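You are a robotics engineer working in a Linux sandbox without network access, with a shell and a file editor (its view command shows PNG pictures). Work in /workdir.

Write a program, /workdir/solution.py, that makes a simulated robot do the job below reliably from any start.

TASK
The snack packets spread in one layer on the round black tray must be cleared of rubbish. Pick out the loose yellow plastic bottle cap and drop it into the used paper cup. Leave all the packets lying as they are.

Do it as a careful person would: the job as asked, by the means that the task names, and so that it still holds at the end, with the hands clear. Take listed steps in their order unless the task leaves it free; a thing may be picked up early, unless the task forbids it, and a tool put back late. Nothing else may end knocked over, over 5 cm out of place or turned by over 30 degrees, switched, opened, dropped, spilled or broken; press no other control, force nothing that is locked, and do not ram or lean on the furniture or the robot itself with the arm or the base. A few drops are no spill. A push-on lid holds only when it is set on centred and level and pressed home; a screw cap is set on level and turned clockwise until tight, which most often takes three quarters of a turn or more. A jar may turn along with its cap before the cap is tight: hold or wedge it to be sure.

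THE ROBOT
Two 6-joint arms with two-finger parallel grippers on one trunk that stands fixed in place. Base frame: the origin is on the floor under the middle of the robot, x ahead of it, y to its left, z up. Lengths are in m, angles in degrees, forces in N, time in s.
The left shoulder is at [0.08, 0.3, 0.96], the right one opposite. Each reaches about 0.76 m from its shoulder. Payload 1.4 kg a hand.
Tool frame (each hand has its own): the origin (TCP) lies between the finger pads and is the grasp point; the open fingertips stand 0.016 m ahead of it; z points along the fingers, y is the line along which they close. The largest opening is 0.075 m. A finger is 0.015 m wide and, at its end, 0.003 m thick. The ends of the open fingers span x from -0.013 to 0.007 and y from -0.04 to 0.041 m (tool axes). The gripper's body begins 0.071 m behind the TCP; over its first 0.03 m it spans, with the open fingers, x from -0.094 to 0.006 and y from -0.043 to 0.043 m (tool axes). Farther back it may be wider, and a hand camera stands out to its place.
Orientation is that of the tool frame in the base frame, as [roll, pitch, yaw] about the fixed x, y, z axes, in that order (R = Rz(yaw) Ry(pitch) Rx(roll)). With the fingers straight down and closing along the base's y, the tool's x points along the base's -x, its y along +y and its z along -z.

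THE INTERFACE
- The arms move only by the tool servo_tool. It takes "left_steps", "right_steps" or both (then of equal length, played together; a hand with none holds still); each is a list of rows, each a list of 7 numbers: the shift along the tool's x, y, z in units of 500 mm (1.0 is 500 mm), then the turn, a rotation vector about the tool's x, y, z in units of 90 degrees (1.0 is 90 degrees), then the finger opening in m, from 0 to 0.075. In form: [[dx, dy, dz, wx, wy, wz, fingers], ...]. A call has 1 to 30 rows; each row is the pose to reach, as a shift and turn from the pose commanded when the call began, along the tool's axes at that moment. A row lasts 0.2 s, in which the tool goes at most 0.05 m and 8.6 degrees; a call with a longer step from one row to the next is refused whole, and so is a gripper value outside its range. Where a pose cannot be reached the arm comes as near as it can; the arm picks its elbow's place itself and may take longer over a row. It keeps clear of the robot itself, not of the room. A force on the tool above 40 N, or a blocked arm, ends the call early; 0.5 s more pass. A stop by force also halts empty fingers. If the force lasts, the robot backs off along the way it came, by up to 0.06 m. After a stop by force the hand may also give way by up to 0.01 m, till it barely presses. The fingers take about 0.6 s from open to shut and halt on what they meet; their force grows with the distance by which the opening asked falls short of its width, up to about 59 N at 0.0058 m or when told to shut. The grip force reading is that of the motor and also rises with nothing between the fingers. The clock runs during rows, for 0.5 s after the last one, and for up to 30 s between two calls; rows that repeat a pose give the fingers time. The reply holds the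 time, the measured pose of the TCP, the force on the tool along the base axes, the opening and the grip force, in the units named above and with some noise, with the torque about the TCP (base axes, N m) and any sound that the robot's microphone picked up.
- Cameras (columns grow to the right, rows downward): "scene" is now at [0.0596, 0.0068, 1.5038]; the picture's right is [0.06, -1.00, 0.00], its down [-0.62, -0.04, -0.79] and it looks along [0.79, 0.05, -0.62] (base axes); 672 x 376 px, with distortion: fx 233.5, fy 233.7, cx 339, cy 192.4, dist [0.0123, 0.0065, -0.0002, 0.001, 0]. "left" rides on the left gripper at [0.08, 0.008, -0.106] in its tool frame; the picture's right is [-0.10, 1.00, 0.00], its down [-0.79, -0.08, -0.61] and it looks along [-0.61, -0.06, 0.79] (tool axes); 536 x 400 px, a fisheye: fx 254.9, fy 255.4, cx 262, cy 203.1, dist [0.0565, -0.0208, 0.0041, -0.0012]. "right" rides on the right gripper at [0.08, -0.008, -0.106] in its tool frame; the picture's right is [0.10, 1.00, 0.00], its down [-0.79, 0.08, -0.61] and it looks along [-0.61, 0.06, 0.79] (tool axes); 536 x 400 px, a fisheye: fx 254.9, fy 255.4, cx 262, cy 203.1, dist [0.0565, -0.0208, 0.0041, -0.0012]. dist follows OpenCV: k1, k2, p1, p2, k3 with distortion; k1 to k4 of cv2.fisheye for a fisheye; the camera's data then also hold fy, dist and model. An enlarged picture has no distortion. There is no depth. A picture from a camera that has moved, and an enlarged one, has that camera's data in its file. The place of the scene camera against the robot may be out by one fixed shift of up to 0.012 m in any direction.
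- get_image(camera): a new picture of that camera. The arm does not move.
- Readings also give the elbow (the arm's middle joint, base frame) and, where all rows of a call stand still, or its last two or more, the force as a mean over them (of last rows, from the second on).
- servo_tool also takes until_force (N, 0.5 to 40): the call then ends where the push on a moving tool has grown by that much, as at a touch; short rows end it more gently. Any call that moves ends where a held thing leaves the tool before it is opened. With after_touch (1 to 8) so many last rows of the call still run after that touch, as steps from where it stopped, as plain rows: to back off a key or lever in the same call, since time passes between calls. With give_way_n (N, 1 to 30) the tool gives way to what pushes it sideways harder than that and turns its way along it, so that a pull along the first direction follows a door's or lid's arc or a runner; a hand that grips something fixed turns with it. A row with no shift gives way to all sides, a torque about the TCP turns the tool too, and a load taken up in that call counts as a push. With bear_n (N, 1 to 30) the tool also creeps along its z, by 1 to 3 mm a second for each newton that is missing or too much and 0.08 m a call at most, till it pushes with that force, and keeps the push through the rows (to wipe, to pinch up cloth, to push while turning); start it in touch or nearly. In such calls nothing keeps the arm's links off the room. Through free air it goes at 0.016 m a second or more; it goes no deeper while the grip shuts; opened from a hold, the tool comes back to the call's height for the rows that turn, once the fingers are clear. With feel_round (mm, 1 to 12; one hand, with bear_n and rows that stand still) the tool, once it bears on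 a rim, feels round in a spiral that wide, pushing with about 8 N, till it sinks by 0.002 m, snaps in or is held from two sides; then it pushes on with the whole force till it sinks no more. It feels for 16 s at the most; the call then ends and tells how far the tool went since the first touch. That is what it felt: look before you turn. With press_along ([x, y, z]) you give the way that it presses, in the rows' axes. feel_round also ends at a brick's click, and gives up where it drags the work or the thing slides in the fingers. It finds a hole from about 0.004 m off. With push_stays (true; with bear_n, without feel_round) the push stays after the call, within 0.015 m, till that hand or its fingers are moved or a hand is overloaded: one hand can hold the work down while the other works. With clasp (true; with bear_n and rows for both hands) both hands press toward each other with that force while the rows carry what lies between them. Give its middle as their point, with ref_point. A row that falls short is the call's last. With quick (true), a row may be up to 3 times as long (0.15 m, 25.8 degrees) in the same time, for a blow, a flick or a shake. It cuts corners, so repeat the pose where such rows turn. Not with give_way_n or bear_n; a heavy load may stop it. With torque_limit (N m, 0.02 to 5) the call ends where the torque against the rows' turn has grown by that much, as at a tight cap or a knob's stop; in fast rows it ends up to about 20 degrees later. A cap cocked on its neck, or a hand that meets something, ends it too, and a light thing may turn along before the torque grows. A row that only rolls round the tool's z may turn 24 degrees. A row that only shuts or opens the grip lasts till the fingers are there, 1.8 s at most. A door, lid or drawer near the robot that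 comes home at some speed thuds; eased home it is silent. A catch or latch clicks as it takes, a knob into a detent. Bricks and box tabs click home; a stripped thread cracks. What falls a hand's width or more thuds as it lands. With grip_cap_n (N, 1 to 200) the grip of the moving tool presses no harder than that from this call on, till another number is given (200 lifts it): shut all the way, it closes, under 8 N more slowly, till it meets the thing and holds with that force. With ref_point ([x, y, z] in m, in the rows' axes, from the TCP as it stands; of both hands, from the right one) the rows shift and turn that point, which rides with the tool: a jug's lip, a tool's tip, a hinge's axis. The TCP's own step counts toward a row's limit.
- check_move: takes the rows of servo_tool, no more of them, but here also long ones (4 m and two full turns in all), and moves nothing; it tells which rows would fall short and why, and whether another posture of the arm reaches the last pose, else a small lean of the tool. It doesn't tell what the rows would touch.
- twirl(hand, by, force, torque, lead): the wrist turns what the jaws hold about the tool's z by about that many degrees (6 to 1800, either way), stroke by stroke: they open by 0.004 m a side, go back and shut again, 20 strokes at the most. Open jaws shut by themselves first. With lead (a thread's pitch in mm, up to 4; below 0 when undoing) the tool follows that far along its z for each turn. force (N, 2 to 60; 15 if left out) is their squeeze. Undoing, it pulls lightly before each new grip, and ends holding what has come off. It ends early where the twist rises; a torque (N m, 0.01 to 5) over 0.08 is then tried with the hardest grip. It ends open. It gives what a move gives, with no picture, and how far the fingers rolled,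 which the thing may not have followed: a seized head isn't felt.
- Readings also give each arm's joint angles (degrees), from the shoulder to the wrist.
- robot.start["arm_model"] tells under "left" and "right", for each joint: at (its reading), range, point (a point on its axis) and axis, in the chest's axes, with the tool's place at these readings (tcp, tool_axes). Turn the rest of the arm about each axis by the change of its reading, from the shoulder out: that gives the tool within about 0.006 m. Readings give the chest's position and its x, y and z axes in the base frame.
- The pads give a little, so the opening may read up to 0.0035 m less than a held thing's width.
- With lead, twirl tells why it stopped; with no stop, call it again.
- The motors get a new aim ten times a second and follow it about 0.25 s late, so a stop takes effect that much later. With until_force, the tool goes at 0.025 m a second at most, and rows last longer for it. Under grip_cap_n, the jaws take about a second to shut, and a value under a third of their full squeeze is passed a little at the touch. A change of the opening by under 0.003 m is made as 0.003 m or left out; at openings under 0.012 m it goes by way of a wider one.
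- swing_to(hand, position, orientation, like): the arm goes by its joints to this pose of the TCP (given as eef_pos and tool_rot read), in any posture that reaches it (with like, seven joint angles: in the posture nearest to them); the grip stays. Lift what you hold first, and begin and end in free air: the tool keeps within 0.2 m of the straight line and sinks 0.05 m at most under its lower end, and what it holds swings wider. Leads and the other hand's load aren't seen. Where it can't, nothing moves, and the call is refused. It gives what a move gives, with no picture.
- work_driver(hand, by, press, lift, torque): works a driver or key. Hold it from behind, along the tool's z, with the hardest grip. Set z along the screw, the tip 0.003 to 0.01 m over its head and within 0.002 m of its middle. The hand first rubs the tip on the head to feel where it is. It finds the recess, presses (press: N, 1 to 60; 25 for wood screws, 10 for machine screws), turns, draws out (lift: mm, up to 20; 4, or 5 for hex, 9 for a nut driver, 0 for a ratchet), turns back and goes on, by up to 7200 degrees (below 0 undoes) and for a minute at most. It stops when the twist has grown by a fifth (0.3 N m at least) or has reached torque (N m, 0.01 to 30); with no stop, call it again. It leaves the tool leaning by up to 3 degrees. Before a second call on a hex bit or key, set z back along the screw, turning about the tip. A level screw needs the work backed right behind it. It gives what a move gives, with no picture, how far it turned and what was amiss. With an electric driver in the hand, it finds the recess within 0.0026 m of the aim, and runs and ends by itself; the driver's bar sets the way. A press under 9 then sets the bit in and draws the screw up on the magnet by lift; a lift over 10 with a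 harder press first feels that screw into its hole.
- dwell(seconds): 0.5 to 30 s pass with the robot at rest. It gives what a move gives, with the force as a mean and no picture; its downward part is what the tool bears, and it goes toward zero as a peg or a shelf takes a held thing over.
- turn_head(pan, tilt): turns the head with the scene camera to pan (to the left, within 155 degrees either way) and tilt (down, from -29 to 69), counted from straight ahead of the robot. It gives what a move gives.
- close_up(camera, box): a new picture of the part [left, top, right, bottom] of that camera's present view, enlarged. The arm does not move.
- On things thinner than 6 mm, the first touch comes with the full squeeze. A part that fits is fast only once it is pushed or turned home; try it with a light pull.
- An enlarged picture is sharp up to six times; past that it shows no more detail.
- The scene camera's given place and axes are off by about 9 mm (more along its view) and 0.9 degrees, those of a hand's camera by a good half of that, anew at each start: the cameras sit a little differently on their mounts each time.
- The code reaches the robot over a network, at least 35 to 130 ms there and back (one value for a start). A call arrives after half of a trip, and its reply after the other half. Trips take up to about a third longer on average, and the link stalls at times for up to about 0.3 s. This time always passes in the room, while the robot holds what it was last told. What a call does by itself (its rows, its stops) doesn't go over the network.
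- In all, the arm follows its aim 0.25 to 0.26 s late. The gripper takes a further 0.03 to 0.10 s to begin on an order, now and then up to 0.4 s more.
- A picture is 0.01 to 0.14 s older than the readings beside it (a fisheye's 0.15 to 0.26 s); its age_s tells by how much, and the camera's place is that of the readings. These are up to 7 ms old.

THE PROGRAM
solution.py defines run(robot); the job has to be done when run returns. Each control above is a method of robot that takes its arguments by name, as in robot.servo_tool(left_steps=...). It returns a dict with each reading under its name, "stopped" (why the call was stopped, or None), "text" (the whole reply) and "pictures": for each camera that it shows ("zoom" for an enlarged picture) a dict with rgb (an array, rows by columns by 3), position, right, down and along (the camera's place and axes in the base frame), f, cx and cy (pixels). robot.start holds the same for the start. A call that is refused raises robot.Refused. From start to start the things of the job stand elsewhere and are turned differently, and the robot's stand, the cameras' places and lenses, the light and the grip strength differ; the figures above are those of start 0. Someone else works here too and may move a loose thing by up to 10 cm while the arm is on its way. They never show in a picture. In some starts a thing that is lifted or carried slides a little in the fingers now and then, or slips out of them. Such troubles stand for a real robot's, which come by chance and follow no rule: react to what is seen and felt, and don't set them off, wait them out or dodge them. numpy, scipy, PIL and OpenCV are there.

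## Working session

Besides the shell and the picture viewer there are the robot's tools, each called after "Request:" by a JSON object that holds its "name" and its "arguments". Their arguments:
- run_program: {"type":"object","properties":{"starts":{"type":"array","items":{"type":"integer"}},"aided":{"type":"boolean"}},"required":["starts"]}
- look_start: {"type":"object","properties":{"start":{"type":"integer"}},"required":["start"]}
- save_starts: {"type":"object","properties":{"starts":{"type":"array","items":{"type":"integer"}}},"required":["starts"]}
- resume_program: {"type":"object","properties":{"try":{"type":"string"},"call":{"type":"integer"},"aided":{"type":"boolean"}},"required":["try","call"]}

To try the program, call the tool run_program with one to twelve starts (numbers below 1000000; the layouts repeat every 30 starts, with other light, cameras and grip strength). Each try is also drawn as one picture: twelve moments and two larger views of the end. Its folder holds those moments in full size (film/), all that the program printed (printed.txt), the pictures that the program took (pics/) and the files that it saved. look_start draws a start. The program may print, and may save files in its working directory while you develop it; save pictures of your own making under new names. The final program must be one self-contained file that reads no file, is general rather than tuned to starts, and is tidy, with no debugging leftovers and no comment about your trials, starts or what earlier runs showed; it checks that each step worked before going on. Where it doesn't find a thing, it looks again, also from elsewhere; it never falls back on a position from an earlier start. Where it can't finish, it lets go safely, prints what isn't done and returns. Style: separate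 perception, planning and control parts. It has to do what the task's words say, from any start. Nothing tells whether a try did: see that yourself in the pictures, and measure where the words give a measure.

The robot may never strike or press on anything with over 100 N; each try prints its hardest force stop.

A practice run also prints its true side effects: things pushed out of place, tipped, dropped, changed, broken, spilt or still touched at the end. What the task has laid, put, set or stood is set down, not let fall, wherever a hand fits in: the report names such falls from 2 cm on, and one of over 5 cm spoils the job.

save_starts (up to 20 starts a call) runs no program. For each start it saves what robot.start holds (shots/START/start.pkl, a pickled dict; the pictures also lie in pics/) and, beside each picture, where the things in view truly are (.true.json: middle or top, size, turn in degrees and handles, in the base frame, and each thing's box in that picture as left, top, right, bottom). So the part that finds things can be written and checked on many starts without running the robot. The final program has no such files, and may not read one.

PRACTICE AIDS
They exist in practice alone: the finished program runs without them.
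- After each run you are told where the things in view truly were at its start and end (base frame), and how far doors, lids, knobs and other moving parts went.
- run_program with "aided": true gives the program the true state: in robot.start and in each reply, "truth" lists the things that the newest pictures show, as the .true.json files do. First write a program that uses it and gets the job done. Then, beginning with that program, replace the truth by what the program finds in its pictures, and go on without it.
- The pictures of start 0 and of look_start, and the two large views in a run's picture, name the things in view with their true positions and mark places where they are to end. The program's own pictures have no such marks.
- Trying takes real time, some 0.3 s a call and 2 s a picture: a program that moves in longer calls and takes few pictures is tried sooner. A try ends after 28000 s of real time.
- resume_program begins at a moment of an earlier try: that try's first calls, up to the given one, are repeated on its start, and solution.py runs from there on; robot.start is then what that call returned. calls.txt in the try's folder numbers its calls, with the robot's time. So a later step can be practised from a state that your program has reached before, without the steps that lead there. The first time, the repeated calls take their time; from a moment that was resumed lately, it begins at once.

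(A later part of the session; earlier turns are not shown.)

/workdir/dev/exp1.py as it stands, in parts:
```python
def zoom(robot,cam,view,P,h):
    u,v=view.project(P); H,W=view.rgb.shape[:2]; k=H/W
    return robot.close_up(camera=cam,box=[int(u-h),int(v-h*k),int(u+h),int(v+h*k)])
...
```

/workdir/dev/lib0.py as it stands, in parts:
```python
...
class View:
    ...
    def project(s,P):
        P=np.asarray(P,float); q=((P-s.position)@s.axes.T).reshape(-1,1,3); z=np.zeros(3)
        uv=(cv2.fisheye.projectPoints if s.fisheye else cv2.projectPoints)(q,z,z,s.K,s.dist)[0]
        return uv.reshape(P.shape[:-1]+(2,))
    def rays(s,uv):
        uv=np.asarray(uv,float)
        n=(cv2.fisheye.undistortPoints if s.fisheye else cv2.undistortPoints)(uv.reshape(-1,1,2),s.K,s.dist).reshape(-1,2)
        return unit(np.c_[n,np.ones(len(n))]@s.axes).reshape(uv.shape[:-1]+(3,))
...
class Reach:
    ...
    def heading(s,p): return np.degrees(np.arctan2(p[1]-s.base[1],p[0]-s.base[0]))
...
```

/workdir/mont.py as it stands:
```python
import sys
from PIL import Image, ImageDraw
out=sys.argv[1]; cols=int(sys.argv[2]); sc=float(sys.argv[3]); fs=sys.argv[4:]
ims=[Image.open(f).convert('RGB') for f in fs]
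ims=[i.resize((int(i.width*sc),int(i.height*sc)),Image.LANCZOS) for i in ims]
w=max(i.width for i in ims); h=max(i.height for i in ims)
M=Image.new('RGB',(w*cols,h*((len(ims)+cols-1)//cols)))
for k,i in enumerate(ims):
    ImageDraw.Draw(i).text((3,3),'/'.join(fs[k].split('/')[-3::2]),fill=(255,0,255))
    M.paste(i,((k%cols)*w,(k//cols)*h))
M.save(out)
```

View /workdir/pics/m.png

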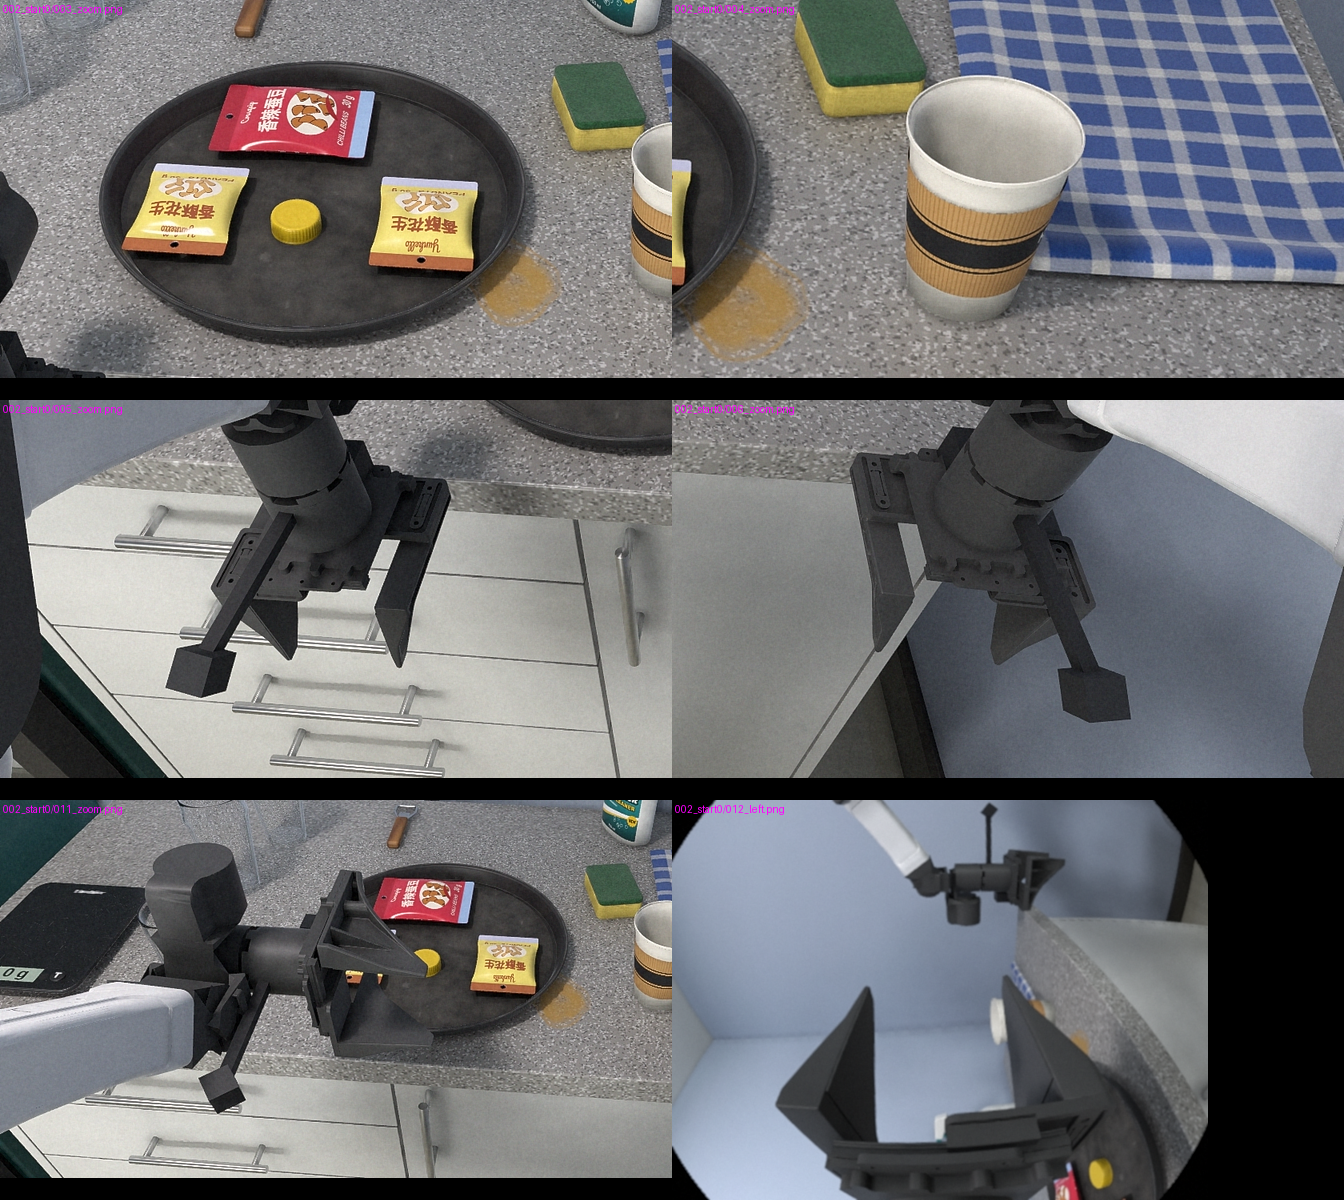

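```bash
cd /workdir; R=runs/003_start0/pics; python3 mont.py pics/m.png 3 0.8 $R/009_left.png $R/010_zoom.png $R/011_zoom.png $R/018_left.png $R/019_zoom.png $R/020_zoom.png $R/005_zoom.png $R/025_left.png $R/026_zoom.png; cat $R/019_zoom.json $R/018_left.json; for s in 1 6 3; do ls runs/003_start$s/pics | grep png | tr '\n' ' '; echo; done
```

```text
{"position": [0.5456, 0.195, 0.9747], "right": [0.2974, 0.9521, 0.0707], "down": [0.0905, -0.1018, 0.9907], "along": [0.9505, -0.2883, -0.1164], "f": 550.6, "cx": 278.7, "cy": 353.1, "age_s": 0.205}{"position": [0.5456, 0.195, 0.9747], "right": [0.2974, 0.9521, 0.0707], "down": [0.0905, -0.1018, 0.9907], "along": [0.9505, -0.2883, -0.1164], "f": 254.9, "cx": 262.0, "cy": 203.1, "fy": 255.4, "dist": [0.0565, -0.0208, 0.0041, -0.0012], "model": "fisheye", "age_s": 0.222}000_left.png 000_right.png 000_scene.png 002_scene.png 003_zoom.png 004_zoom.png 005_zoom.png 010_left.png 011_zoom.png 012_zoom.png 014_left.png 015_zoom.png 016_zoom.png 018_left.png 019_zoom.png 020_zoom.png 025_left.png 026_zoom.png 
000_left.png 000_right.png 000_scene.png 002_scene.png 003_zoom.png 004_zoom.png 005_zoom.png 009_left.png 010_zoom.png 011_zoom.png 014_left.png 015_zoom.png 016_zoom.png 018_left.png 019_zoom.png 020_zoom.png 025_left.png 026_zoom.png 
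000_left.png 000_right.png 000_scene.png 002_scene.png 003_zoom.png 004_zoom.png 005_zoom.png 009_left.png 010_zoom.png 011_zoom.png 014_left.png 015_zoom.png 016_zoom.png 018_left.png 019_zoom.png 020_zoom.png 025_left.png 026_zoom.png 
```

View /workdir/pics/m.png

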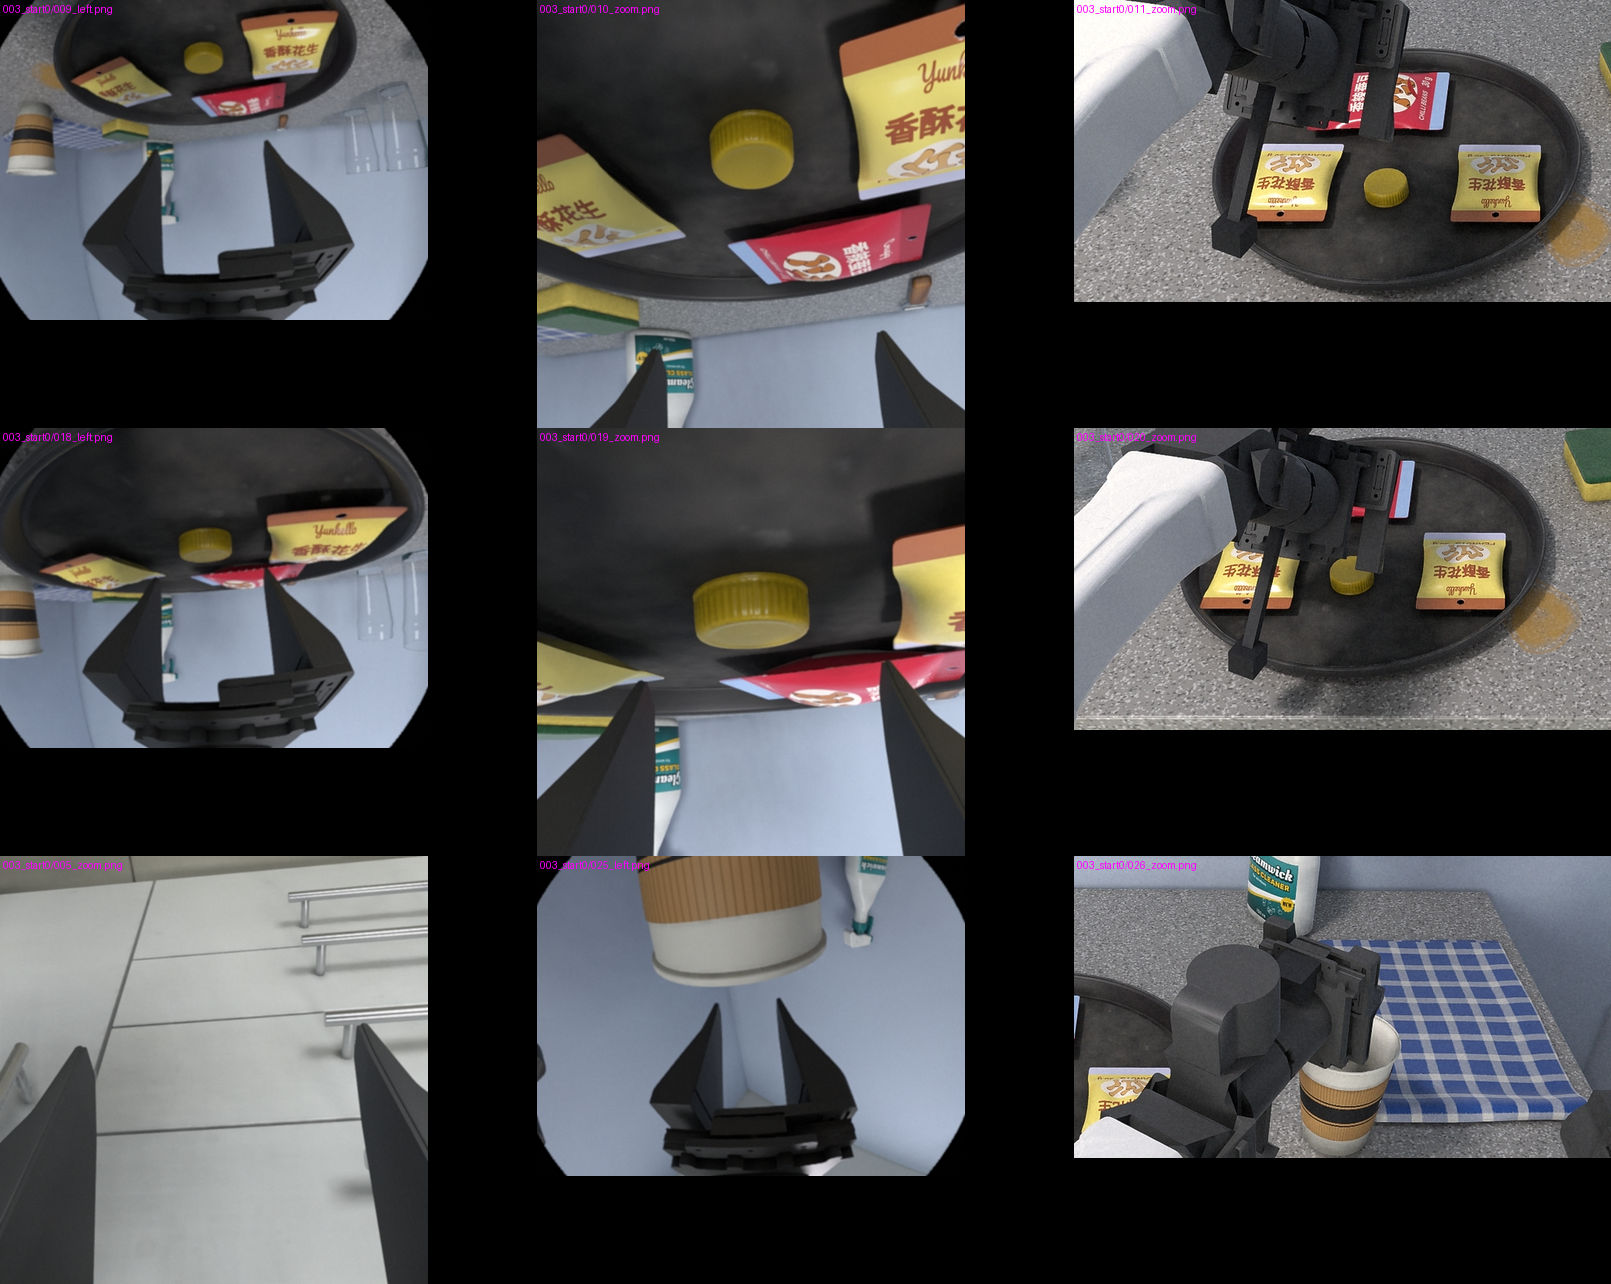

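```bash
cd /workdir; cat > dev/tips.py <<'E'
exec(open('/workdir/dev/lib0.py').read())
from PIL import Image
np.set_printoptions(precision=1,suppress=True,linewidth=200)
tiles=[]
for side in ('left','right'):
  A=[]
  for s in range(20):
    st=pickle.load(open(f'shots/{s}/start.pkl','rb')); v=View(st['pictures'][side])
    p=np.array(st[side+'_eef_pos']); R=Rotation.from_euler('xyz',st[side+'_tool_rot'],degrees=True).as_matrix()
    c=R.T@(v.position-p); g=cv2.cvtColor(v.rgb,cv2.COLOR_RGB2GRAY); out=[]
    im=v.rgb.copy()
    for sg in (-1,1):
        u=v.project(p+R@[0,sg*0.039,0.016]).astype(int)
        w=cv2.resize(g[u[1]-25:u[1]+35,u[0]-25:u[0]+25],None,fx=4,fy=4,interpolation=cv2.INTER_CUBIC)
        t,m=cv2.threshold(w,0,1,cv2.THRESH_BINARY_INV+cv2.THRESH_OTSU)
        m=cv2.morphologyEx(m,cv2.MORPH_OPEN,np.ones((13,7),np.uint8))
        n,l,S,_=cv2.connectedComponentsWithStats(m); k=1+S[1:,4].argmax(); ys,xs=np.nonzero(l==k)
        tip=np.array([xs[ys<=ys.min()+4].mean(),ys.min()])/4-0.375+u-25
        d=R.T@v.rays(tip); q=c+d*(0.016-c[2])/d[2]; out+=[q[0]*1000,q[1]*1000]
        cv2.circle(im,tuple(map(int,u)),1,(255,0,0),-1); cv2.circle(im,tuple(map(int,tip.round())),1,(0,255,0),-1)
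    A.append(out)
    if side=='left': print(s,c*1000,(R.T@v.axes[2])*100,v.K[0,0],v.rgb.shape,np.array(out)); tiles.append(im[130:330,120:420])
  print(side,np.median(A,0),np.std(A,0))
Image.fromarray(np.vstack([np.hstack(tiles[i:i+5]) for i in range(0,20,5)])).save('pics/m.png')
E
python3 dev/tips.py
```

```text
0 [  79.6    7.9 -106.6] [-61.   -5.8  79. ] 254.9 (400, 536, 3) [  1.5 -39.6   1.6  41.5]
1 [  79.4    7.9 -107.3] [-60.7  -5.9  79.2] 254.9 (400, 536, 3) [  7.3 -42.    8.5  40. ]
2 [  79.5    7.8 -106.9] [-61.   -5.6  79. ] 254.9 (400, 536, 3) [  3.  -42.1   4.2  44.5]
3 [  79.9    8.2 -107.1] [-61.   -5.8  79. ] 254.9 (400, 536, 3) [  4.  -37.6   4.   37.8]
4 [  79.8    7.9 -107.2] [-60.9  -6.   79.1] 254.9 (400, 536, 3) [  2.5 -44.    3.5  39.4]
5 [  79.8    8.1 -107.3] [-60.9  -5.9  79.1] 254.9 (400, 536, 3) [  7.6 -37.4   6.9  35.4]
6 [  79.8    8.2 -106.8] [-61.   -5.9  79. ] 254.9 (400, 536, 3) [  8.6 -38.    7.2  43.4]
7 [  79.8    8.  -107.2] [-61.   -6.1  79. ] 254.9 (400, 536, 3) [  6.7 -38.1   6.6  40.5]
8 [  79.6    8.2 -107.2] [-60.8  -6.1  79.1] 254.9 (400, 536, 3) [  4.5 -45.9   5.2  39.3]
9 [  79.6    7.6 -106.9] [-60.9  -6.2  79.1] 254.9 (400, 536, 3) [  3.6 -41.    3.4  35.9]
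10 [  79.7    7.9 -106.6] [-60.9  -5.9  79.1] 254.9 (400, 536, 3) [ 11.  -43.1  10.9  41.8]
11 [  79.5    7.6 -107.1] [-60.8  -5.9  79.2] 254.9 (400, 536, 3) [ -1.9 -45.   -3.   40.5]
12 [  79.9    8.1 -106.8] [-60.8  -6.   79.1] 254.9 (400, 536, 3) [  3.7 -33.3   3.4  44.5]
13 [  79.8    8.2 -107. ] [-61.1  -5.9  78.9] 254.9 (400, 536, 3) [  1.1 -43.7   0.5  40. ]
14 [  79.6    8.2 -106.8] [-61.  -6.  79.] 254.9 (400, 536, 3) [  5.6 -42.2   4.3  33.4]
15 [  79.9    7.9 -106.9] [-60.9  -6.1  79.1] 254.9 (400, 536, 3) [ 12.4 -43.7  11.9  40. ]
16 [  79.6    7.8 -107. ] [-60.9  -5.9  79.1] 254.9 (400, 536, 3) [  5.4 -42.1   6.   37.9]
17 [  79.7    8.  -107. ] [-60.9  -6.   79.1] 254.9 (400, 536, 3) [ 15.4 -37.3   6.2  42. ]
18 [  79.5    8.  -106.9] [-61.   -6.1  79. ] 254.9 (400, 536, 3) [  9.4 -40.1   9.2  38.3]
19 [  79.9    8.  -106.8] [-60.9  -6.   79.1] 254.9 (400, 536, 3) [  4.2 -40.9   3.7  40.1]
left [  4.9 -41.5   4.7  40. ] [4.  3.1 3.4 2.8]
right [ 16.3 -45.5   6.   38. ] [4.7 3.5 4.1 4.1]
```

View /workdir/pics/m.png

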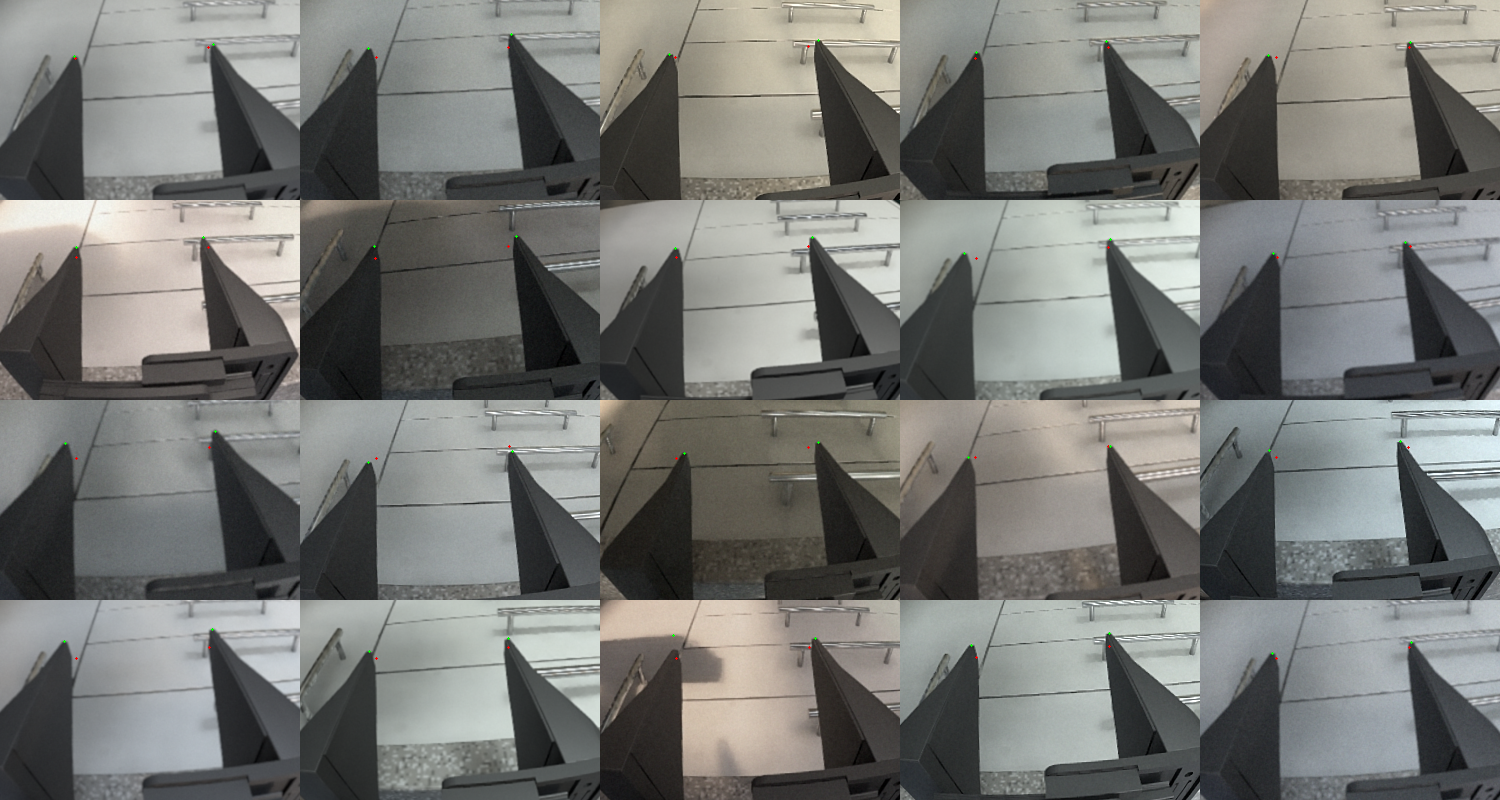

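```bash
cd /workdir; cat > dev/p0.py <<'E'
"""Pick the yellow bottle cap off the snack tray and drop it into the paper cup.

The head camera finds the tray, the packets, the cap and the cup. The arm's
readings are too coarse for a cap this low, so the hand's camera, set true by
its own fingertips, guides the last centimetres to the cap and to the cup.

Parts: geometry, perception, planning, control, the job.
Lengths are in metres and angles in degrees, in the base frame unless noted.
"""
from dataclasses import dataclass
from itertools import product

import cv2
import numpy as np
from scipy.ndimage import map_coordinates
from scipy.optimize import least_squares, minimize
from scipy.spatial.transform import Rotation

UP = np.array([0.0, 0.0, 1.0])

# The things. The place of each is the middle of its underside.
CAP_RADIUS, CAP_HEIGHT = 0.0205, 0.015
CAP_PROFILE = [(CAP_RADIUS, 0.0), (CAP_RADIUS, 0.013), (0.019, CAP_HEIGHT)]
TRAY_RADIUS, TRAY_HEIGHT, TRAY_FLOOR, TRAY_WALL = 0.175, 0.024, 0.004, 0.014
PACKET_HEIGHT = 0.029
CUP_HEIGHT, CUP_RIM, CUP_TOP, CUP_FOOT = 0.113, 0.045, 0.0435, 0.030
CUP_BANDS = {"tan": [(0.026, 0.044), (0.070, 0.088)], "dark": [(0.044, 0.070)],
             "pale": [(0.088, CUP_HEIGHT)]}

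# The hand, in its tool frame.
TIP = np.array([0.005, 0.0, 0.016])
FULL_OPENING = 0.075


class Failed(Exception):
    """A step of the job cannot be done."""


# ------------------------------------------------------------------ geometry

def unit(v):
    v = np.asarray(v, float)
    return v / np.linalg.norm(v, axis=-1, keepdims=True)


def level(heading):
    """The level unit vector with this heading."""
    return np.array([np.cos(np.radians(heading)), np.sin(np.radians(heading)), 0.0])


def turn(vector):
    """The rotation matrix of a rotation vector."""
    return Rotation.from_rotvec(vector, degrees=True).as_matrix()


def turn_vector(matrix):
    return Rotation.from_matrix(matrix).as_rotvec(degrees=True)


def hand_axes(heading, lean, roll=0.0):
    """Tool axes with the fingers leaning from straight down toward a heading.

    Without roll they close along a level line and the camera hangs below them.
    """
    return Rotation.from_euler("ZYZ", [heading, 180.0 - lean, roll], degrees=True).as_matrix()


def rings(profile, count=60):
    """Points round an upright body, from its (radius, height) pairs."""
    a = np.linspace(0.0, 2.0 * np.pi, count, endpoint=False)
    return np.vstack([np.c_[r * np.cos(a), r * np.sin(a), np.full(count, h)] for r, h in profile])


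@dataclass
class Pose:
    place: np.ndarray
    axes: np.ndarray

    @classmethod
    def with_point(cls, local, place, axes):
        """The pose with these axes that brings its point `local` to `place`."""
        return cls(place - axes @ local, axes)

    def point(self, local):
        return self.place + np.asarray(local) @ self.axes.T

    def local(self, point):
        return (point - self.place) @ self.axes

    def shifted(self, by):
        return Pose(self.place + by, self.axes)


class View:
    """A picture with its camera's model; `shift` corrects the camera's place, in its own axes."""

    def __init__(self, picture, shift=(0.0, 0.0, 0.0)):
        self.rgb = np.asarray(picture["rgb"], np.float32)
        self.height, self.width = self.rgb.shape[:2]
        self.axes = np.array([picture["right"], picture["down"], picture["along"]], float)
        self.place = np.asarray(picture["position"], float) + np.asarray(shift) @ self.axes
        self.f = picture["f"]
        self.matrix = np.array([[self.f, 0.0, picture["cx"]],
                                [0.0, picture.get("fy", self.f), picture["cy"]], [0.0, 0.0, 1.0]])
        self.dist = np.array(picture.get("dist", np.zeros(5)), float)
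        self.lens = cv2.fisheye if picture.get("model") == "fisheye" else cv2

    def project(self, points):
        points = np.asarray(points, float)
        local = ((points - self.place) @ self.axes.T).reshape(-1, 1, 3)
        local[..., 2] = np.maximum(local[..., 2], 1e-3)
        pixels = self.lens.projectPoints(local, np.zeros(3), np.zeros(3), self.matrix, self.dist)[0]
        return np.clip(pixels, -1e4, 1e4).reshape(points.shape[:-1] + (2,))

    def rays(self, pixels):
        pixels = np.asarray(pixels, float)
        flat = self.lens.undistortPoints(pixels.reshape(-1, 1, 2), self.matrix, self.dist)[:, 0]
        return unit(np.c_[flat, np.ones(len(flat))] @ self.axes).reshape(pixels.shape[:-1] + (3,))

    def at_height(self, pixel, z):
        ray = self.rays(pixel)
        return self.place + ray * (z - self.place[2]) / min(ray[2], -1e-3)

    def shows(self, points, border=0):
        pixels = self.project(points)
        return bool(np.all((pixels > border) & (pixels < (self.width - border, self.height - border))))

    def from_above(self, xs, ys, z):
        """The picture laid flat on the plane at height z; rows follow xs and columns ys."""
        x, y = np.meshgrid(xs, ys, indexing="ij")
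        pixels = self.project(np.dstack([x, y, np.full(x.shape, z)])).astype(np.float32)
        return cv2.remap(self.rgb, pixels, None, cv2.INTER_LINEAR, borderMode=cv2.BORDER_REPLICATE)


E
cat > dev/p1.py <<'E'
# ---------------------------------------------------------------- perception

def blur(image, sigma):
    return cv2.GaussianBlur(image, (0, 0), sigma)


def sample(image, pixels):
    return map_coordinates(image, [pixels[..., 1], pixels[..., 0]], order=1, mode="nearest")


def blobs(mask, least):
    """The pixels (column, row) of each patch of the mask that has at least `least` of them."""
    mask = cv2.morphologyEx(mask.astype(np.uint8), cv2.MORPH_OPEN, np.ones((3, 3), np.uint8))
    count, labels, stats, _ = cv2.connectedComponentsWithStats(mask)
    return [np.argwhere(labels == k)[:, ::-1] for k in range(1, count)
            if stats[k, cv2.CC_STAT_AREA] >= least]


def yellowness(rgb):
    r, g, b = np.moveaxis(rgb, -1, 0)
    return (np.minimum(r, g) - b) / (np.maximum(r, g) + 20.0)


def outline(view, points, count=72):
    """The points on the outline of a convex body, with its outward normals in the picture."""
    pixels = view.project(points)
    hull = cv2.convexHull(pixels.astype(np.float32), returnPoints=False)[:, 0]
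    hull = np.append(hull, hull[0])
    along = np.r_[0.0, np.cumsum(np.linalg.norm(np.diff(pixels[hull], axis=0), axis=1))]
    stops = np.linspace(0.0, along[-1], count, endpoint=False)
    picked = np.column_stack([np.interp(stops, along, column) for column in points[hull].T])
    pixels = view.project(picked)
    tangents = unit(np.roll(pixels, -1, axis=0) - np.roll(pixels, 1, axis=0) + 1e-9)
    return picked, np.c_[tangents[:, 1], -tangents[:, 0]]


def find_edges(view, inside, pixels, normals, reach):
    """The sharpest change of colour along each normal where the `inside` map falls."""
    steps = np.arange(-reach - 3, reach + 4)
    lines = pixels[:, None] + normals[:, None] * steps[:, None]
    colours = np.dstack([sample(view.rgb[..., k], lines) for k in range(3)])
    change = np.linalg.norm(np.gradient(colours, axis=1), axis=2)
    values = sample(inside, lines)
    fall = values[:, :-6] - values[:, 6:]
    best = np.argmax(np.sqrt(change[:, 3:-3]) * fall, axis=1)
    rows = np.arange(len(pixels))
    near = best[:, None] + 3 + np.arange(-2, 3)
    weights = change[rows[:, None], near] ** 2 + 1e-9
    offsets = (steps[near] * weights).sum(axis=1) / weights.sum(axis=1)
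    return pixels + normals * offsets[:, None], fall[rows, best] > 0.06


def fit_outline(view, inside, body, pose, reaches, may_tilt=False):
    """Fit a round body's outline to the edges; gives its pose and the share that lies on one."""
    share = 0.0
    for reach in reaches:
        points, normals = outline(view, pose.point(body))
        edges, found = find_edges(view, inside, view.project(points), normals, reach)
        local = pose.local(points)

        def moved(x, start=pose):
            tilt = turn([x[3], x[4], 0.0]) if may_tilt else np.eye(3)
            return Pose(start.place + x[:3] / 1000.0, tilt @ start.axes)

        def misses(x):
            return ((view.project(moved(x).point(local)) - edges) * normals).sum(axis=1)

        x = least_squares(lambda x: np.r_[misses(x)[found], 0.01 * x[:3], 0.1 * x[3:]],
                          np.zeros(5), loss="cauchy", f_scale=reach / 4.0, max_nfev=30).x
        share = np.mean(found & (np.abs(misses(x)) < 1.5))
        pose = moved(x)
    return pose, share


def spot_trays(view):
    """Rough places of dark discs that could be the tray, the likeliest first."""
    cell, depth = 0.005, 0.55
    xs, ys = np.arange(0.2, 1.3, cell), np.arange(-0.8, 0.8, cell)
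    shade = np.log(blur(view.from_above(xs, ys, view.place[2] - depth).max(axis=2), 1.2) + 10.0)
    gx, gy = np.gradient(shade)
    strength = np.hypot(gx, gy) + 0.04
    found = []
    for radius in np.arange(0.12, 0.24, cell / 2):
        half = int(radius / cell) + 3
        i, j = np.mgrid[-half:half + 1, -half:half + 1]
        distance = np.hypot(i, j) + 1e-9
        ring = np.exp(-(distance - radius / cell) ** 2)
        ring /= ring.sum()
        score = (cv2.filter2D(gx / strength, -1, ring * i / distance)
                 + cv2.filter2D(gy / strength, -1, ring * j / distance))
        row, column = np.unravel_index(score.argmax(), score.shape)
        sight = np.array([xs[row] - view.place[0], ys[column] - view.place[1], -depth])
        found.append((score.max(), view.place + sight * TRAY_RADIUS / radius - TRAY_HEIGHT * UP))
    return [place for score, place in sorted(found, key=lambda f: -f[0])[:1] if score > 0.25]


def fit_tray(view, rough):
    """The tray's place from its dark outline, or None."""
    darkness = -0.4 * np.log(blur(view.rgb.max(axis=2), 1.0) + 10.0)
    body = rings([(TRAY_RADIUS, TRAY_HEIGHT - 0.002), (TRAY_RADIUS - 0.012, 0.0)], 120)
    pose, share = fit_outline(view, darkness, body, Pose(rough, np.eye(3)), (10, 5, 3))
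    return (pose.place, share) if share > 0.35 else None


def find_caps(view, near, radius, may_tilt):
    """Poses of cap-shaped, deep yellow things within `radius` of a place, the best fit first."""
    yellow = yellowness(blur(view.rgb, 1.0))
    body = rings(CAP_PROFILE)
    least = 0.5 * (view.f * CAP_RADIUS / (np.linalg.norm(near - view.place) + radius)) ** 2
    found = []
    for threshold in (0.25, 0.35, 0.43, 0.5, 0.57, 0.64):
        for pixels in blobs(yellow > threshold, least):
            hull = cv2.convexHull(pixels.astype(np.float32))
            if len(pixels) < 0.6 * cv2.contourArea(hull):
                continue
            sight = view.rays(pixels.mean(axis=0))
            width = np.ptp(view.rays(hull[:, 0]) @ unit(np.cross(sight, UP)))
            place = view.place + sight * 2.0 * CAP_RADIUS / width - CAP_HEIGHT / 2 * UP
            if np.linalg.norm(place - near) > radius + 0.15 * np.linalg.norm(near - view.place):
                continue
            reach = int(np.clip(0.12 * width * view.f, 3, 20))
            pose, share = fit_outline(view, yellow, body, Pose(place, np.eye(3)),
                                      (reach, reach // 2 + 2, 3), may_tilt)
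            core = pose.point(np.vstack([body * s + (1 - s) * CAP_HEIGHT / 2 * UP
                                         for s in (0.2, 0.5, 0.8)]))
            depth = np.percentile(sample(yellow, view.project(core)), 30)
            if share > 0.55 and depth > 0.3:
                found.append((share + depth, pose, share, depth))
    return sorted(found, key=lambda f: -f[0])


def cup_colours(view):
    """For each of the cup's colours, a map from -1 (not that colour) to 1."""
    rgb = blur(view.rgb, 0.8)
    r, g, b = np.moveaxis(rgb, -1, 0)
    warm = (r - b) / (r + 20.0)
    hue = (g - b) / np.maximum(r - b, 1.0)
    tan = np.clip(np.minimum((warm - 0.28) / 0.08, (0.26 - np.abs(hue - 0.54)) / 0.08), -1.0, 1.0)
    light = np.log((rgb.max(axis=2) + 5.0) / (0.45 * np.percentile(rgb.max(axis=2), 75)))
    light = np.clip(light / 0.2, -1.0, 1.0)
    return {"tan": tan, "dark": np.minimum(-light, -tan), "pale": np.minimum(light, -tan)}


def cup_wall_heights(origin, rays):
    """The height at which each ray meets the cup's outer wall (in the cup's frame), else -1."""
    slope = (CUP_TOP - CUP_FOOT) / CUP_HEIGHT
    radius = CUP_FOOT + slope * origin[2]
    a = rays[:, 0] ** 2 + rays[:, 1] ** 2 - (slope * rays[:, 2]) ** 2
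    b = rays[:, :2] @ origin[:2] - radius * slope * rays[:, 2]
    root = b * b - a * (origin[:2] @ origin[:2] - radius ** 2)
    distance = (-b - np.sqrt(np.maximum(root, 0.0))) / np.maximum(a, 1e-9)
    return np.where((root > 0.0) & (distance > 0.0), origin[2] + distance * rays[:, 2], -1.0)
E
cat > dev/off.py <<'E'
import json,glob,time,pickle,sys
from PIL import Image
for n in ('p0','p1'): exec(compile(open(f'/workdir/dev/{n}.py').read(),n,'exec'))
np.set_printoptions(precision=1,suppress=True,linewidth=200)
def pic(f):
    j=json.load(open(f[:-4]+'.json')); j['rgb']=np.array(Image.open(f).convert('RGB')); return j
def draw(v,pts,col=(0,255,0),im=None):
    im=v.rgb.astype(np.uint8).copy() if im is None else im
    for u in v.project(pts): cv2.circle(im,(int(round(u[0])),int(round(u[1]))),0,col,-1)
    return im
E
cat > dev/t1.py <<'E'
exec(open('/workdir/dev/off.py').read())
for s in range(20):
    v=View(pickle.load(open(f'shots/{s}/start.pkl','rb'))['pictures']['scene'])
    T={t['name']:np.array(t['centre']) for t in json.load(open(f'shots/{s}/pics/000_scene.true.json'))['things']}
    t0=time.time(); r=spot_trays(v); print(s,[(p-T['round tray']+0.012*UP)*1000 for p in r],round(time.time()-t0,2),end='; ')
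print()
for s in (0,1,3,6):
    T={t['name']:np.array(t['centre']) for t in json.load(open(f'shots/{s}/pics/000_scene.true.json'))['things']}
    cap=T['lid']*[1,1,0]+0.914*UP
    d=f'runs/003_start{s}/pics/'
    r=spot_trays(View(pic(d+'002_scene.png')))[0]; p,sh=fit_tray(View(pic(d+'003_zoom.png')),r)
    print(s,'tray',(r-T['round tray']+0.012*UP)*1000,(p-T['round tray']+0.012*UP)*1000,sh)
    for f in sorted(glob.glob(d+'*zoom.png')):
        v=View(pic(f)); hand=v.place[2]<1.3
        if f[-12:-9] in('004','005','026'): continue
        t0=time.time(); c=find_caps(v,cap,0.12 if hand else 0.25,hand)
        print('  ',f[-12:-9],hand,len(c),[((x[1].place-cap)*1000,turn_vector(x[1].axes),round(x[2],2),round(float(x[3]),2)) for x in c[:1]+c[-1:]],round(time.time()-t0,2))
E
python3 dev/t1.py | sed 's/array//g; s/np.float64//g'
```

```text
0 [([-19.3,  19.4,   3.6])] 0.32; 1 [([-16.2,  -1.8,  34.5])] 0.3; 2 [([-24.6,  -1.5,  20.7])] 0.3; 3 [([-24.7,  14.4,  20.2])] 0.3; 4 [([-20.1, -14.5,  45.7])] 0.29; 5 [([-7.6, 12.6, 18.5])] 0.3; 6 [([-13. ,   5. ,  29.5])] 0.29; 7 [([-13. ,   5. ,   6.4])] 0.29; 8 [([-14.1,  -6.2,  -0.3])] 0.29; 9 [([-33. , -10. ,   8.4])] 0.3; 10 [([ -8.3, -28. ,   0.2])] 0.31; 11 [([-11.9,   1.2,  39.1])] 0.31; 12 [([-2. , -1.5, 16.6])] 0.31; 13 [([-19.4,  -3.3,  14.9])] 0.31; 14 [([-11.9, -24.6,   1. ])] 0.31; 15 [([-24.5,   9. ,   6.2])] 0.31; 16 [([ -9.4, -15.6,  21.5])] 0.31; 17 [([-30.7,   1.3,   7.7])] 0.31; 18 [([-19.2,   5.1,   9.8])] 0.31; 19 [([-22.5,   8. ,   6. ])] 0.31; 
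0 tray [-18.6  17.2   4.9] [-21.   17.3   9.1] 0.4444444444444444
   003 False 5 [(([ 0.9, 23.5, -9.4]), ([0., 0., 0.]), (1.0), 0.54), (([  3. ,  24.1, -11.3]), ([0., 0., 0.]), (1.0), 0.54)] 0.1
   010 True 4 [(([ 1.4,  0.8, -1.6]), ([ 0.7,  1. , -0.1]), (1.0), 0.45), (([ 1. ,  0.9, -1.4]), ([ 0.7,  1.2, -0. ]), (1.0), 0.45)] 0.27
   011 False 5 [(([-1.9, 22.7, -7. ]), ([0., 0., 0.]), (1.0), 0.46), (([  9.7,  26.2, -18.3]), ([0., 0., 0.]), (0.99), 0.46)] 0.13
   015 True 6 [(([ 1.4,  0.7, -0.1]), ([ 0.6,  1.1, -0. ]), (1.0), 0.38), (([1.8, 0.6, 0.6]), ([ 2.3,  5.1, -0.1]), (0.74), 0.39)] 0.26
   016 False 4 [(([-2.6, 22.5, -6.4]), ([0., 0., 0.]), (1.0), 0.44), (([-2.8, 22.5, -6.2]), ([0., 0., 0.]), (1.0), 0.44)] 0.18
   019 True 3 [(([1.9, 0.2, 0.9]), ([ 0.5,  1. , -0. ]), (1.0), 0.3), (([1.7, 0.2, 0.8]), ([ 0.6,  1.5, -0. ]), (0.99), 0.31)] 0.11
   020 False 4 [(([  7.3,  25.4, -15.8]), ([0., 0., 0.]), (0.81), 0.41), (([-2.7, 22.4, -6.2]), ([0., 0., 0.]), (0.79), 0.41)] 0.21
1 tray [-11.5  -5.8  35.5] [-25.8 -14.6  52.6] 0.5555555555555556
   003 False 5 [(([24.4,  6.5,  9.1]), ([0., 0., 0.]), (1.0), 0.57), (([24.2,  6.5,  9.2]), ([0., 0., 0.]), (1.0), 0.57)] 0.15
   011 True 4 [(([-5.1,  1. , -8.5]), ([ 1.3,  1.6, -0. ]), (1.0), 0.47), (([-5.1,  1. , -8.5]), ([1.4, 1.6, 0.2]), (1.0), 0.47)] 0.29
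   012 False 5 [(([20.7,  5.6, 12.2]), ([0., 0., 0.]), (1.0), 0.47), (([24.8,  6.6,  8.5]), ([0., 0., 0.]), (1.0), 0.47)] 0.1
   015 True 5 [(([-4.4, -1. , -6.9]), ([ 1.2,  1.8, -0. ]), (1.0), 0.42), (([-3.3, -1.4, -7.1]), ([ 2. ,  3.1, -0.1]), (0.65), 0.42)] 0.3
   016 False 5 [(([20.5,  5.6, 12.5]), ([0., 0., 0.]), (1.0), 0.45), (([20.9,  5.7, 12.1]), ([0., 0., 0.]), (1.0), 0.45)] 0.15
   019 True 4 [(([-3.8, -2.5, -5.7]), ([1.3, 1.5, 0. ]), (1.0), 0.31), (([-8.7, -0.8, -6.2]), ([14.8, 40. , -0. ]), (0.71), 0.4)] 0.18
   020 False 5 [(([18.8,  5. , 14. ]), ([0., 0., 0.]), (0.76), 0.4), (([ 61.3,  15.9, -24.3]), ([0., 0., 0.]), (0.57), 0.41)] 0.2
3 tray [-22.4  12.8  20.4] [-39.6  -0.1  41.2] 0.5833333333333334
   003 False 5 [(([ 5.3, 20.7,  0.2]), ([0., 0., 0.]), (1.0), 0.56), (([ 5.3, 20.7,  0.2]), ([0., 0., 0.]), (1.0), 0.56)] 0.14
   010 True 3 [(([10.3, -1.5, -6.5]), ([ 1.2,  1.3, -0. ]), (1.0), 0.46), (([10.3, -1.5, -6.5]), ([ 1.2,  1.3, -0. ]), (1.0), 0.46)] 0.27
   011 False 5 [(([ 1.5, 19.5,  3.5]), ([0., 0., 0.]), (1.0), 0.49), (([ 1.6, 19.5,  3.4]), ([0., 0., 0.]), (1.0), 0.49)] 0.15
   015 True 5 [(([10.9, -1.4, -5.3]), ([ 1.2,  1.3, -0. ]), (1.0), 0.39), (([ 5.1,  0.5, -4.4]), ([16.8, 50.7,  1.5]), (0.79), 0.41)] 0.26
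   016 False 5 [(([ 0.6, 19.3,  4.3]), ([0., 0., 0.]), (1.0), 0.46), (([ 0.5, 19.3,  4.3]), ([0., 0., 0.]), (1.0), 0.46)] 0.19
   019 True 4 [(([11.7, -1.7, -4. ]), ([ 1.1,  1.1, -0. ]), (1.0), 0.34), (([11.6, -1.7, -4. ]), ([1.2, 1.3, 0.1]), (1.0), 0.34)] 0.15
   020 False 5 [(([ 6.6, 21. , -1.4]), ([0., 0., 0.]), (0.81), 0.44), (([ 0.7, 19.3,  4.2]), ([0., 0., 0.]), (0.78), 0.44)] 0.16
6 tray [-14.3  -1.   35.5] [-18.8  -6.6  44.1] 0.5555555555555556
   003 False 5 [(([29.7, 13.4, -0.9]), ([0., 0., 0.]), (0.99), 0.54), (([20.6, 10.6,  7.9]), ([0., 0., 0.]), (0.97), 0.54)] 0.11
   010 True 5 [(([-3.2,  1.9, -2.8]), ([-0.2,  0.9,  0. ]), (1.0), 0.49), (([-4.7,  2.5, -2.5]), ([ -7.2, -23.4,   0.6]), (0.62), 0.49)] 0.26
   011 False 4 [(([17.2,  9.6, 11. ]), ([0., 0., 0.]), (1.0), 0.45), (([17. ,  9.5, 11.3]), ([0., 0., 0.]), (1.0), 0.45)] 0.09
   015 True 4 [(([-3.7,  2.1, -1.3]), ([-0.3,  1.3,  0. ]), (1.0), 0.45), (([-3.5,  2. , -1.3]), ([-0.2,  1.9,  0.2]), (0.96), 0.45)] 0.21
   016 False 4 [(([17. ,  9.5, 11.4]), ([0., 0., 0.]), (1.0), 0.44), (([16.8,  9.5, 11.5]), ([0., 0., 0.]), (1.0), 0.44)] 0.2
   019 True 3 [(([-3.2,  2.1, -1.1]), ([-0.2,  1.1,  0. ]), (1.0), 0.39), (([-2.7,  1.9, -1.1]), ([0.2, 1.9, 0.8]), (0.61), 0.39)] 0.21
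   020 False 4 [(([17.5,  9.6, 11. ]), ([0., 0., 0.]), (0.85), 0.41), (([17.4,  9.6, 11. ]), ([0., 0., 0.]), (0.83), 0.41)] 0.19
```

```bash
cd /workdir; cat > dev/t2.py <<'E'
exec(open('/workdir/dev/off.py').read())
ims=[]
for s in (1,3):
    T={t['name']:np.array(t['centre']) for t in json.load(open(f'shots/{s}/pics/000_scene.true.json'))['things']}
    cap=T['lid']*[1,1,0]+0.914*UP
    d=f'runs/003_start{s}/pics/'
    v=View(pic(d+'003_zoom.png')); c=find_caps(v,cap,0.2,False)[0][1]; off=c.place-cap
    im=draw(v,T['round tray']-0.012*UP+off+rings([(0.175,0.022)],200)); im=draw(v,T['round tray']-0.012*UP+off+rings([(0.165,0.0)],200),(255,0,0),im)
    w=View(pic(d+'004_zoom.png')); cup=T['used paper cup']*[1,1,0]+0.91*UP+off
    im2=draw(w,cup+rings([(0.03+0.0135*h/0.113,h) for h in (0,0.026,0.044,0.07,0.088,0.113)],50))
    u=w.project(cup+0.06*UP).astype(int)
    ims.append(np.hstack([im,cv2.resize(im2[u[1]-94:u[1]+95,u[0]-94:u[0]+95],None,fx=2,fy=2)]))
Image.fromarray(np.vstack(ims)).save('pics/m.png')
E
python3 dev/t2.py
```

```text
(no output)
```

View /workdir/pics/m.png

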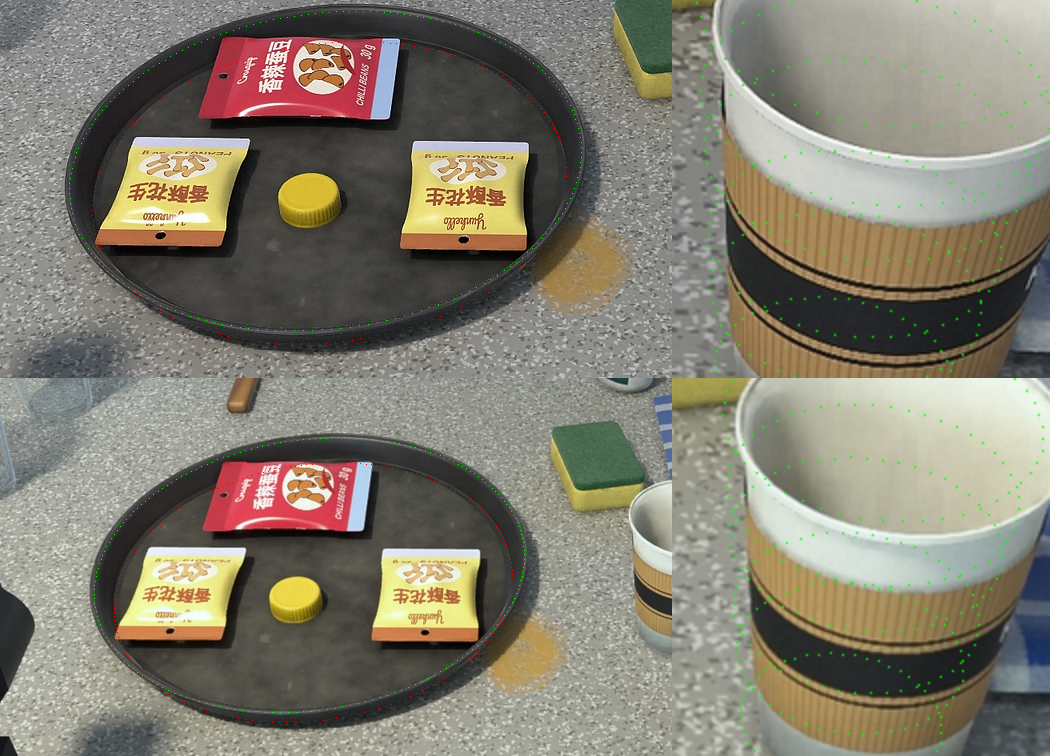

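```bash
cd /workdir; sed -i 's/CAP_RADIUS, CAP_HEIGHT = 0.0205, 0.015/CAP_RADIUS, CAP_HEIGHT = 0.020, 0.015/; s/(0.019, CAP_HEIGHT)/(0.0185, CAP_HEIGHT)/' dev/p0.py; cat > dev/t2.py <<'E'
exec(open('/workdir/dev/off.py').read())
ims=[]
for s in (1,3,0,6):
    T={t['name']:np.array(t['centre']) for t in json.load(open(f'shots/{s}/pics/000_scene.true.json'))['things']}
    cap=T['lid']*[1,1,0]+0.914*UP
    d=f'runs/003_start{s}/pics/'
    v=View(pic(d+'003_zoom.png')); c=find_caps(v,cap,0.2,False)[0][1]; off=c.place-cap
    w=View(pic(d+'004_zoom.png')); cup=T['used paper cup']*[1,1,0]+0.91*UP+off
    g=blur(w.rgb.min(2),0.7)
    def sc(x): 
        p=cup+[x[0]/1000,x[1]/1000,x[2]/1000]
        return -(sample(g,w.project(p+rings([(0.0437,0.111)],200))).mean()-sample(g,w.project(p+rings([(0.0465,0.111)],200))).mean())
    x0=min(product(range(-10,11,2),range(-10,11,2),[0]),key=sc); x=minimize(sc,x0,method='Nelder-Mead',options=dict(initial_simplex=np.vstack([x0,x0+3*np.eye(3)]))).x; print(s,off*1000,x)
    cup=cup+x/1000
    a=np.arctan2(*(w.place-cup)[1::-1])+np.linspace(-1.5,1.5,150); h=np.linspace(0.12,0,361)[:,None]; r=0.03+0.0135*h/0.113
    uv=w.project(cup+np.dstack([r*np.cos(a),r*np.sin(a),h+0*a])).astype(np.float32)
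    un=cv2.remap(w.rgb,uv,None,cv2.INTER_LINEAR).astype(np.uint8); un[::30,:10]=(0,255,0)
    col=un[:,65:85].mean(1); lab=np.where(col.max(1)<80,'d',np.where((col[:,0]-col[:,2])/(col[:,0]+20)>0.25,'t','p'))
    print([(lab[i+1].item(),round(120-(i+.5)/3,1)) for i in range(360) if lab[i]!=lab[i+1]])
    im2=draw(w,cup+rings([(0.03,0),(0.03+0.0135*0.5,0.056),(0.045,0.111)],80))
    u=w.project(cup+0.06*UP).astype(int)
    ims.append(np.hstack([un,cv2.resize(im2[max(0,u[1]-160):u[1]+160,u[0]-160:u[0]+160],(361,361))]))
Image.fromarray(np.vstack([np.hstack(ims[:2]),np.hstack(ims[2:])])).save('pics/m.png')
E
python3 dev/t2.py
```

```text
1 [10.9  3.3 20.7] [-2.4  0.5 -6.2]
[('t', 89.5), ('d', 70.2), ('t', 68.8), ('d', 66.2), ('t', 47.5), ('d', 44.8), ('t', 43.5), ('p', 24.2)]
3 [-7.5 17.3 11.7] [-13.9   3.3   7.9]
[('t', 89.2), ('d', 70.2), ('t', 69.2), ('d', 65.8), ('t', 48.5), ('d', 44.8), ('t', 44.2), ('p', 25.5)]
0 [-11.7  20.1   2.3] [-6.6  1.2  5.6]
[('t', 89.2), ('d', 69.5), ('t', 68.8), ('d', 65.2), ('t', 47.2), ('d', 43.8), ('t', 42.8), ('p', 23.2)]
6 [ 8.5  7.4 19.3] [ 7.4 -0.8 -7.1]
[('t', 89.8), ('d', 69.5), ('t', 67.8), ('d', 65.2), ('t', 46.2), ('d', 43.5), ('t', 41.8), ('p', 21.8), ('d', 10.2), ('p', 1.5)]
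```

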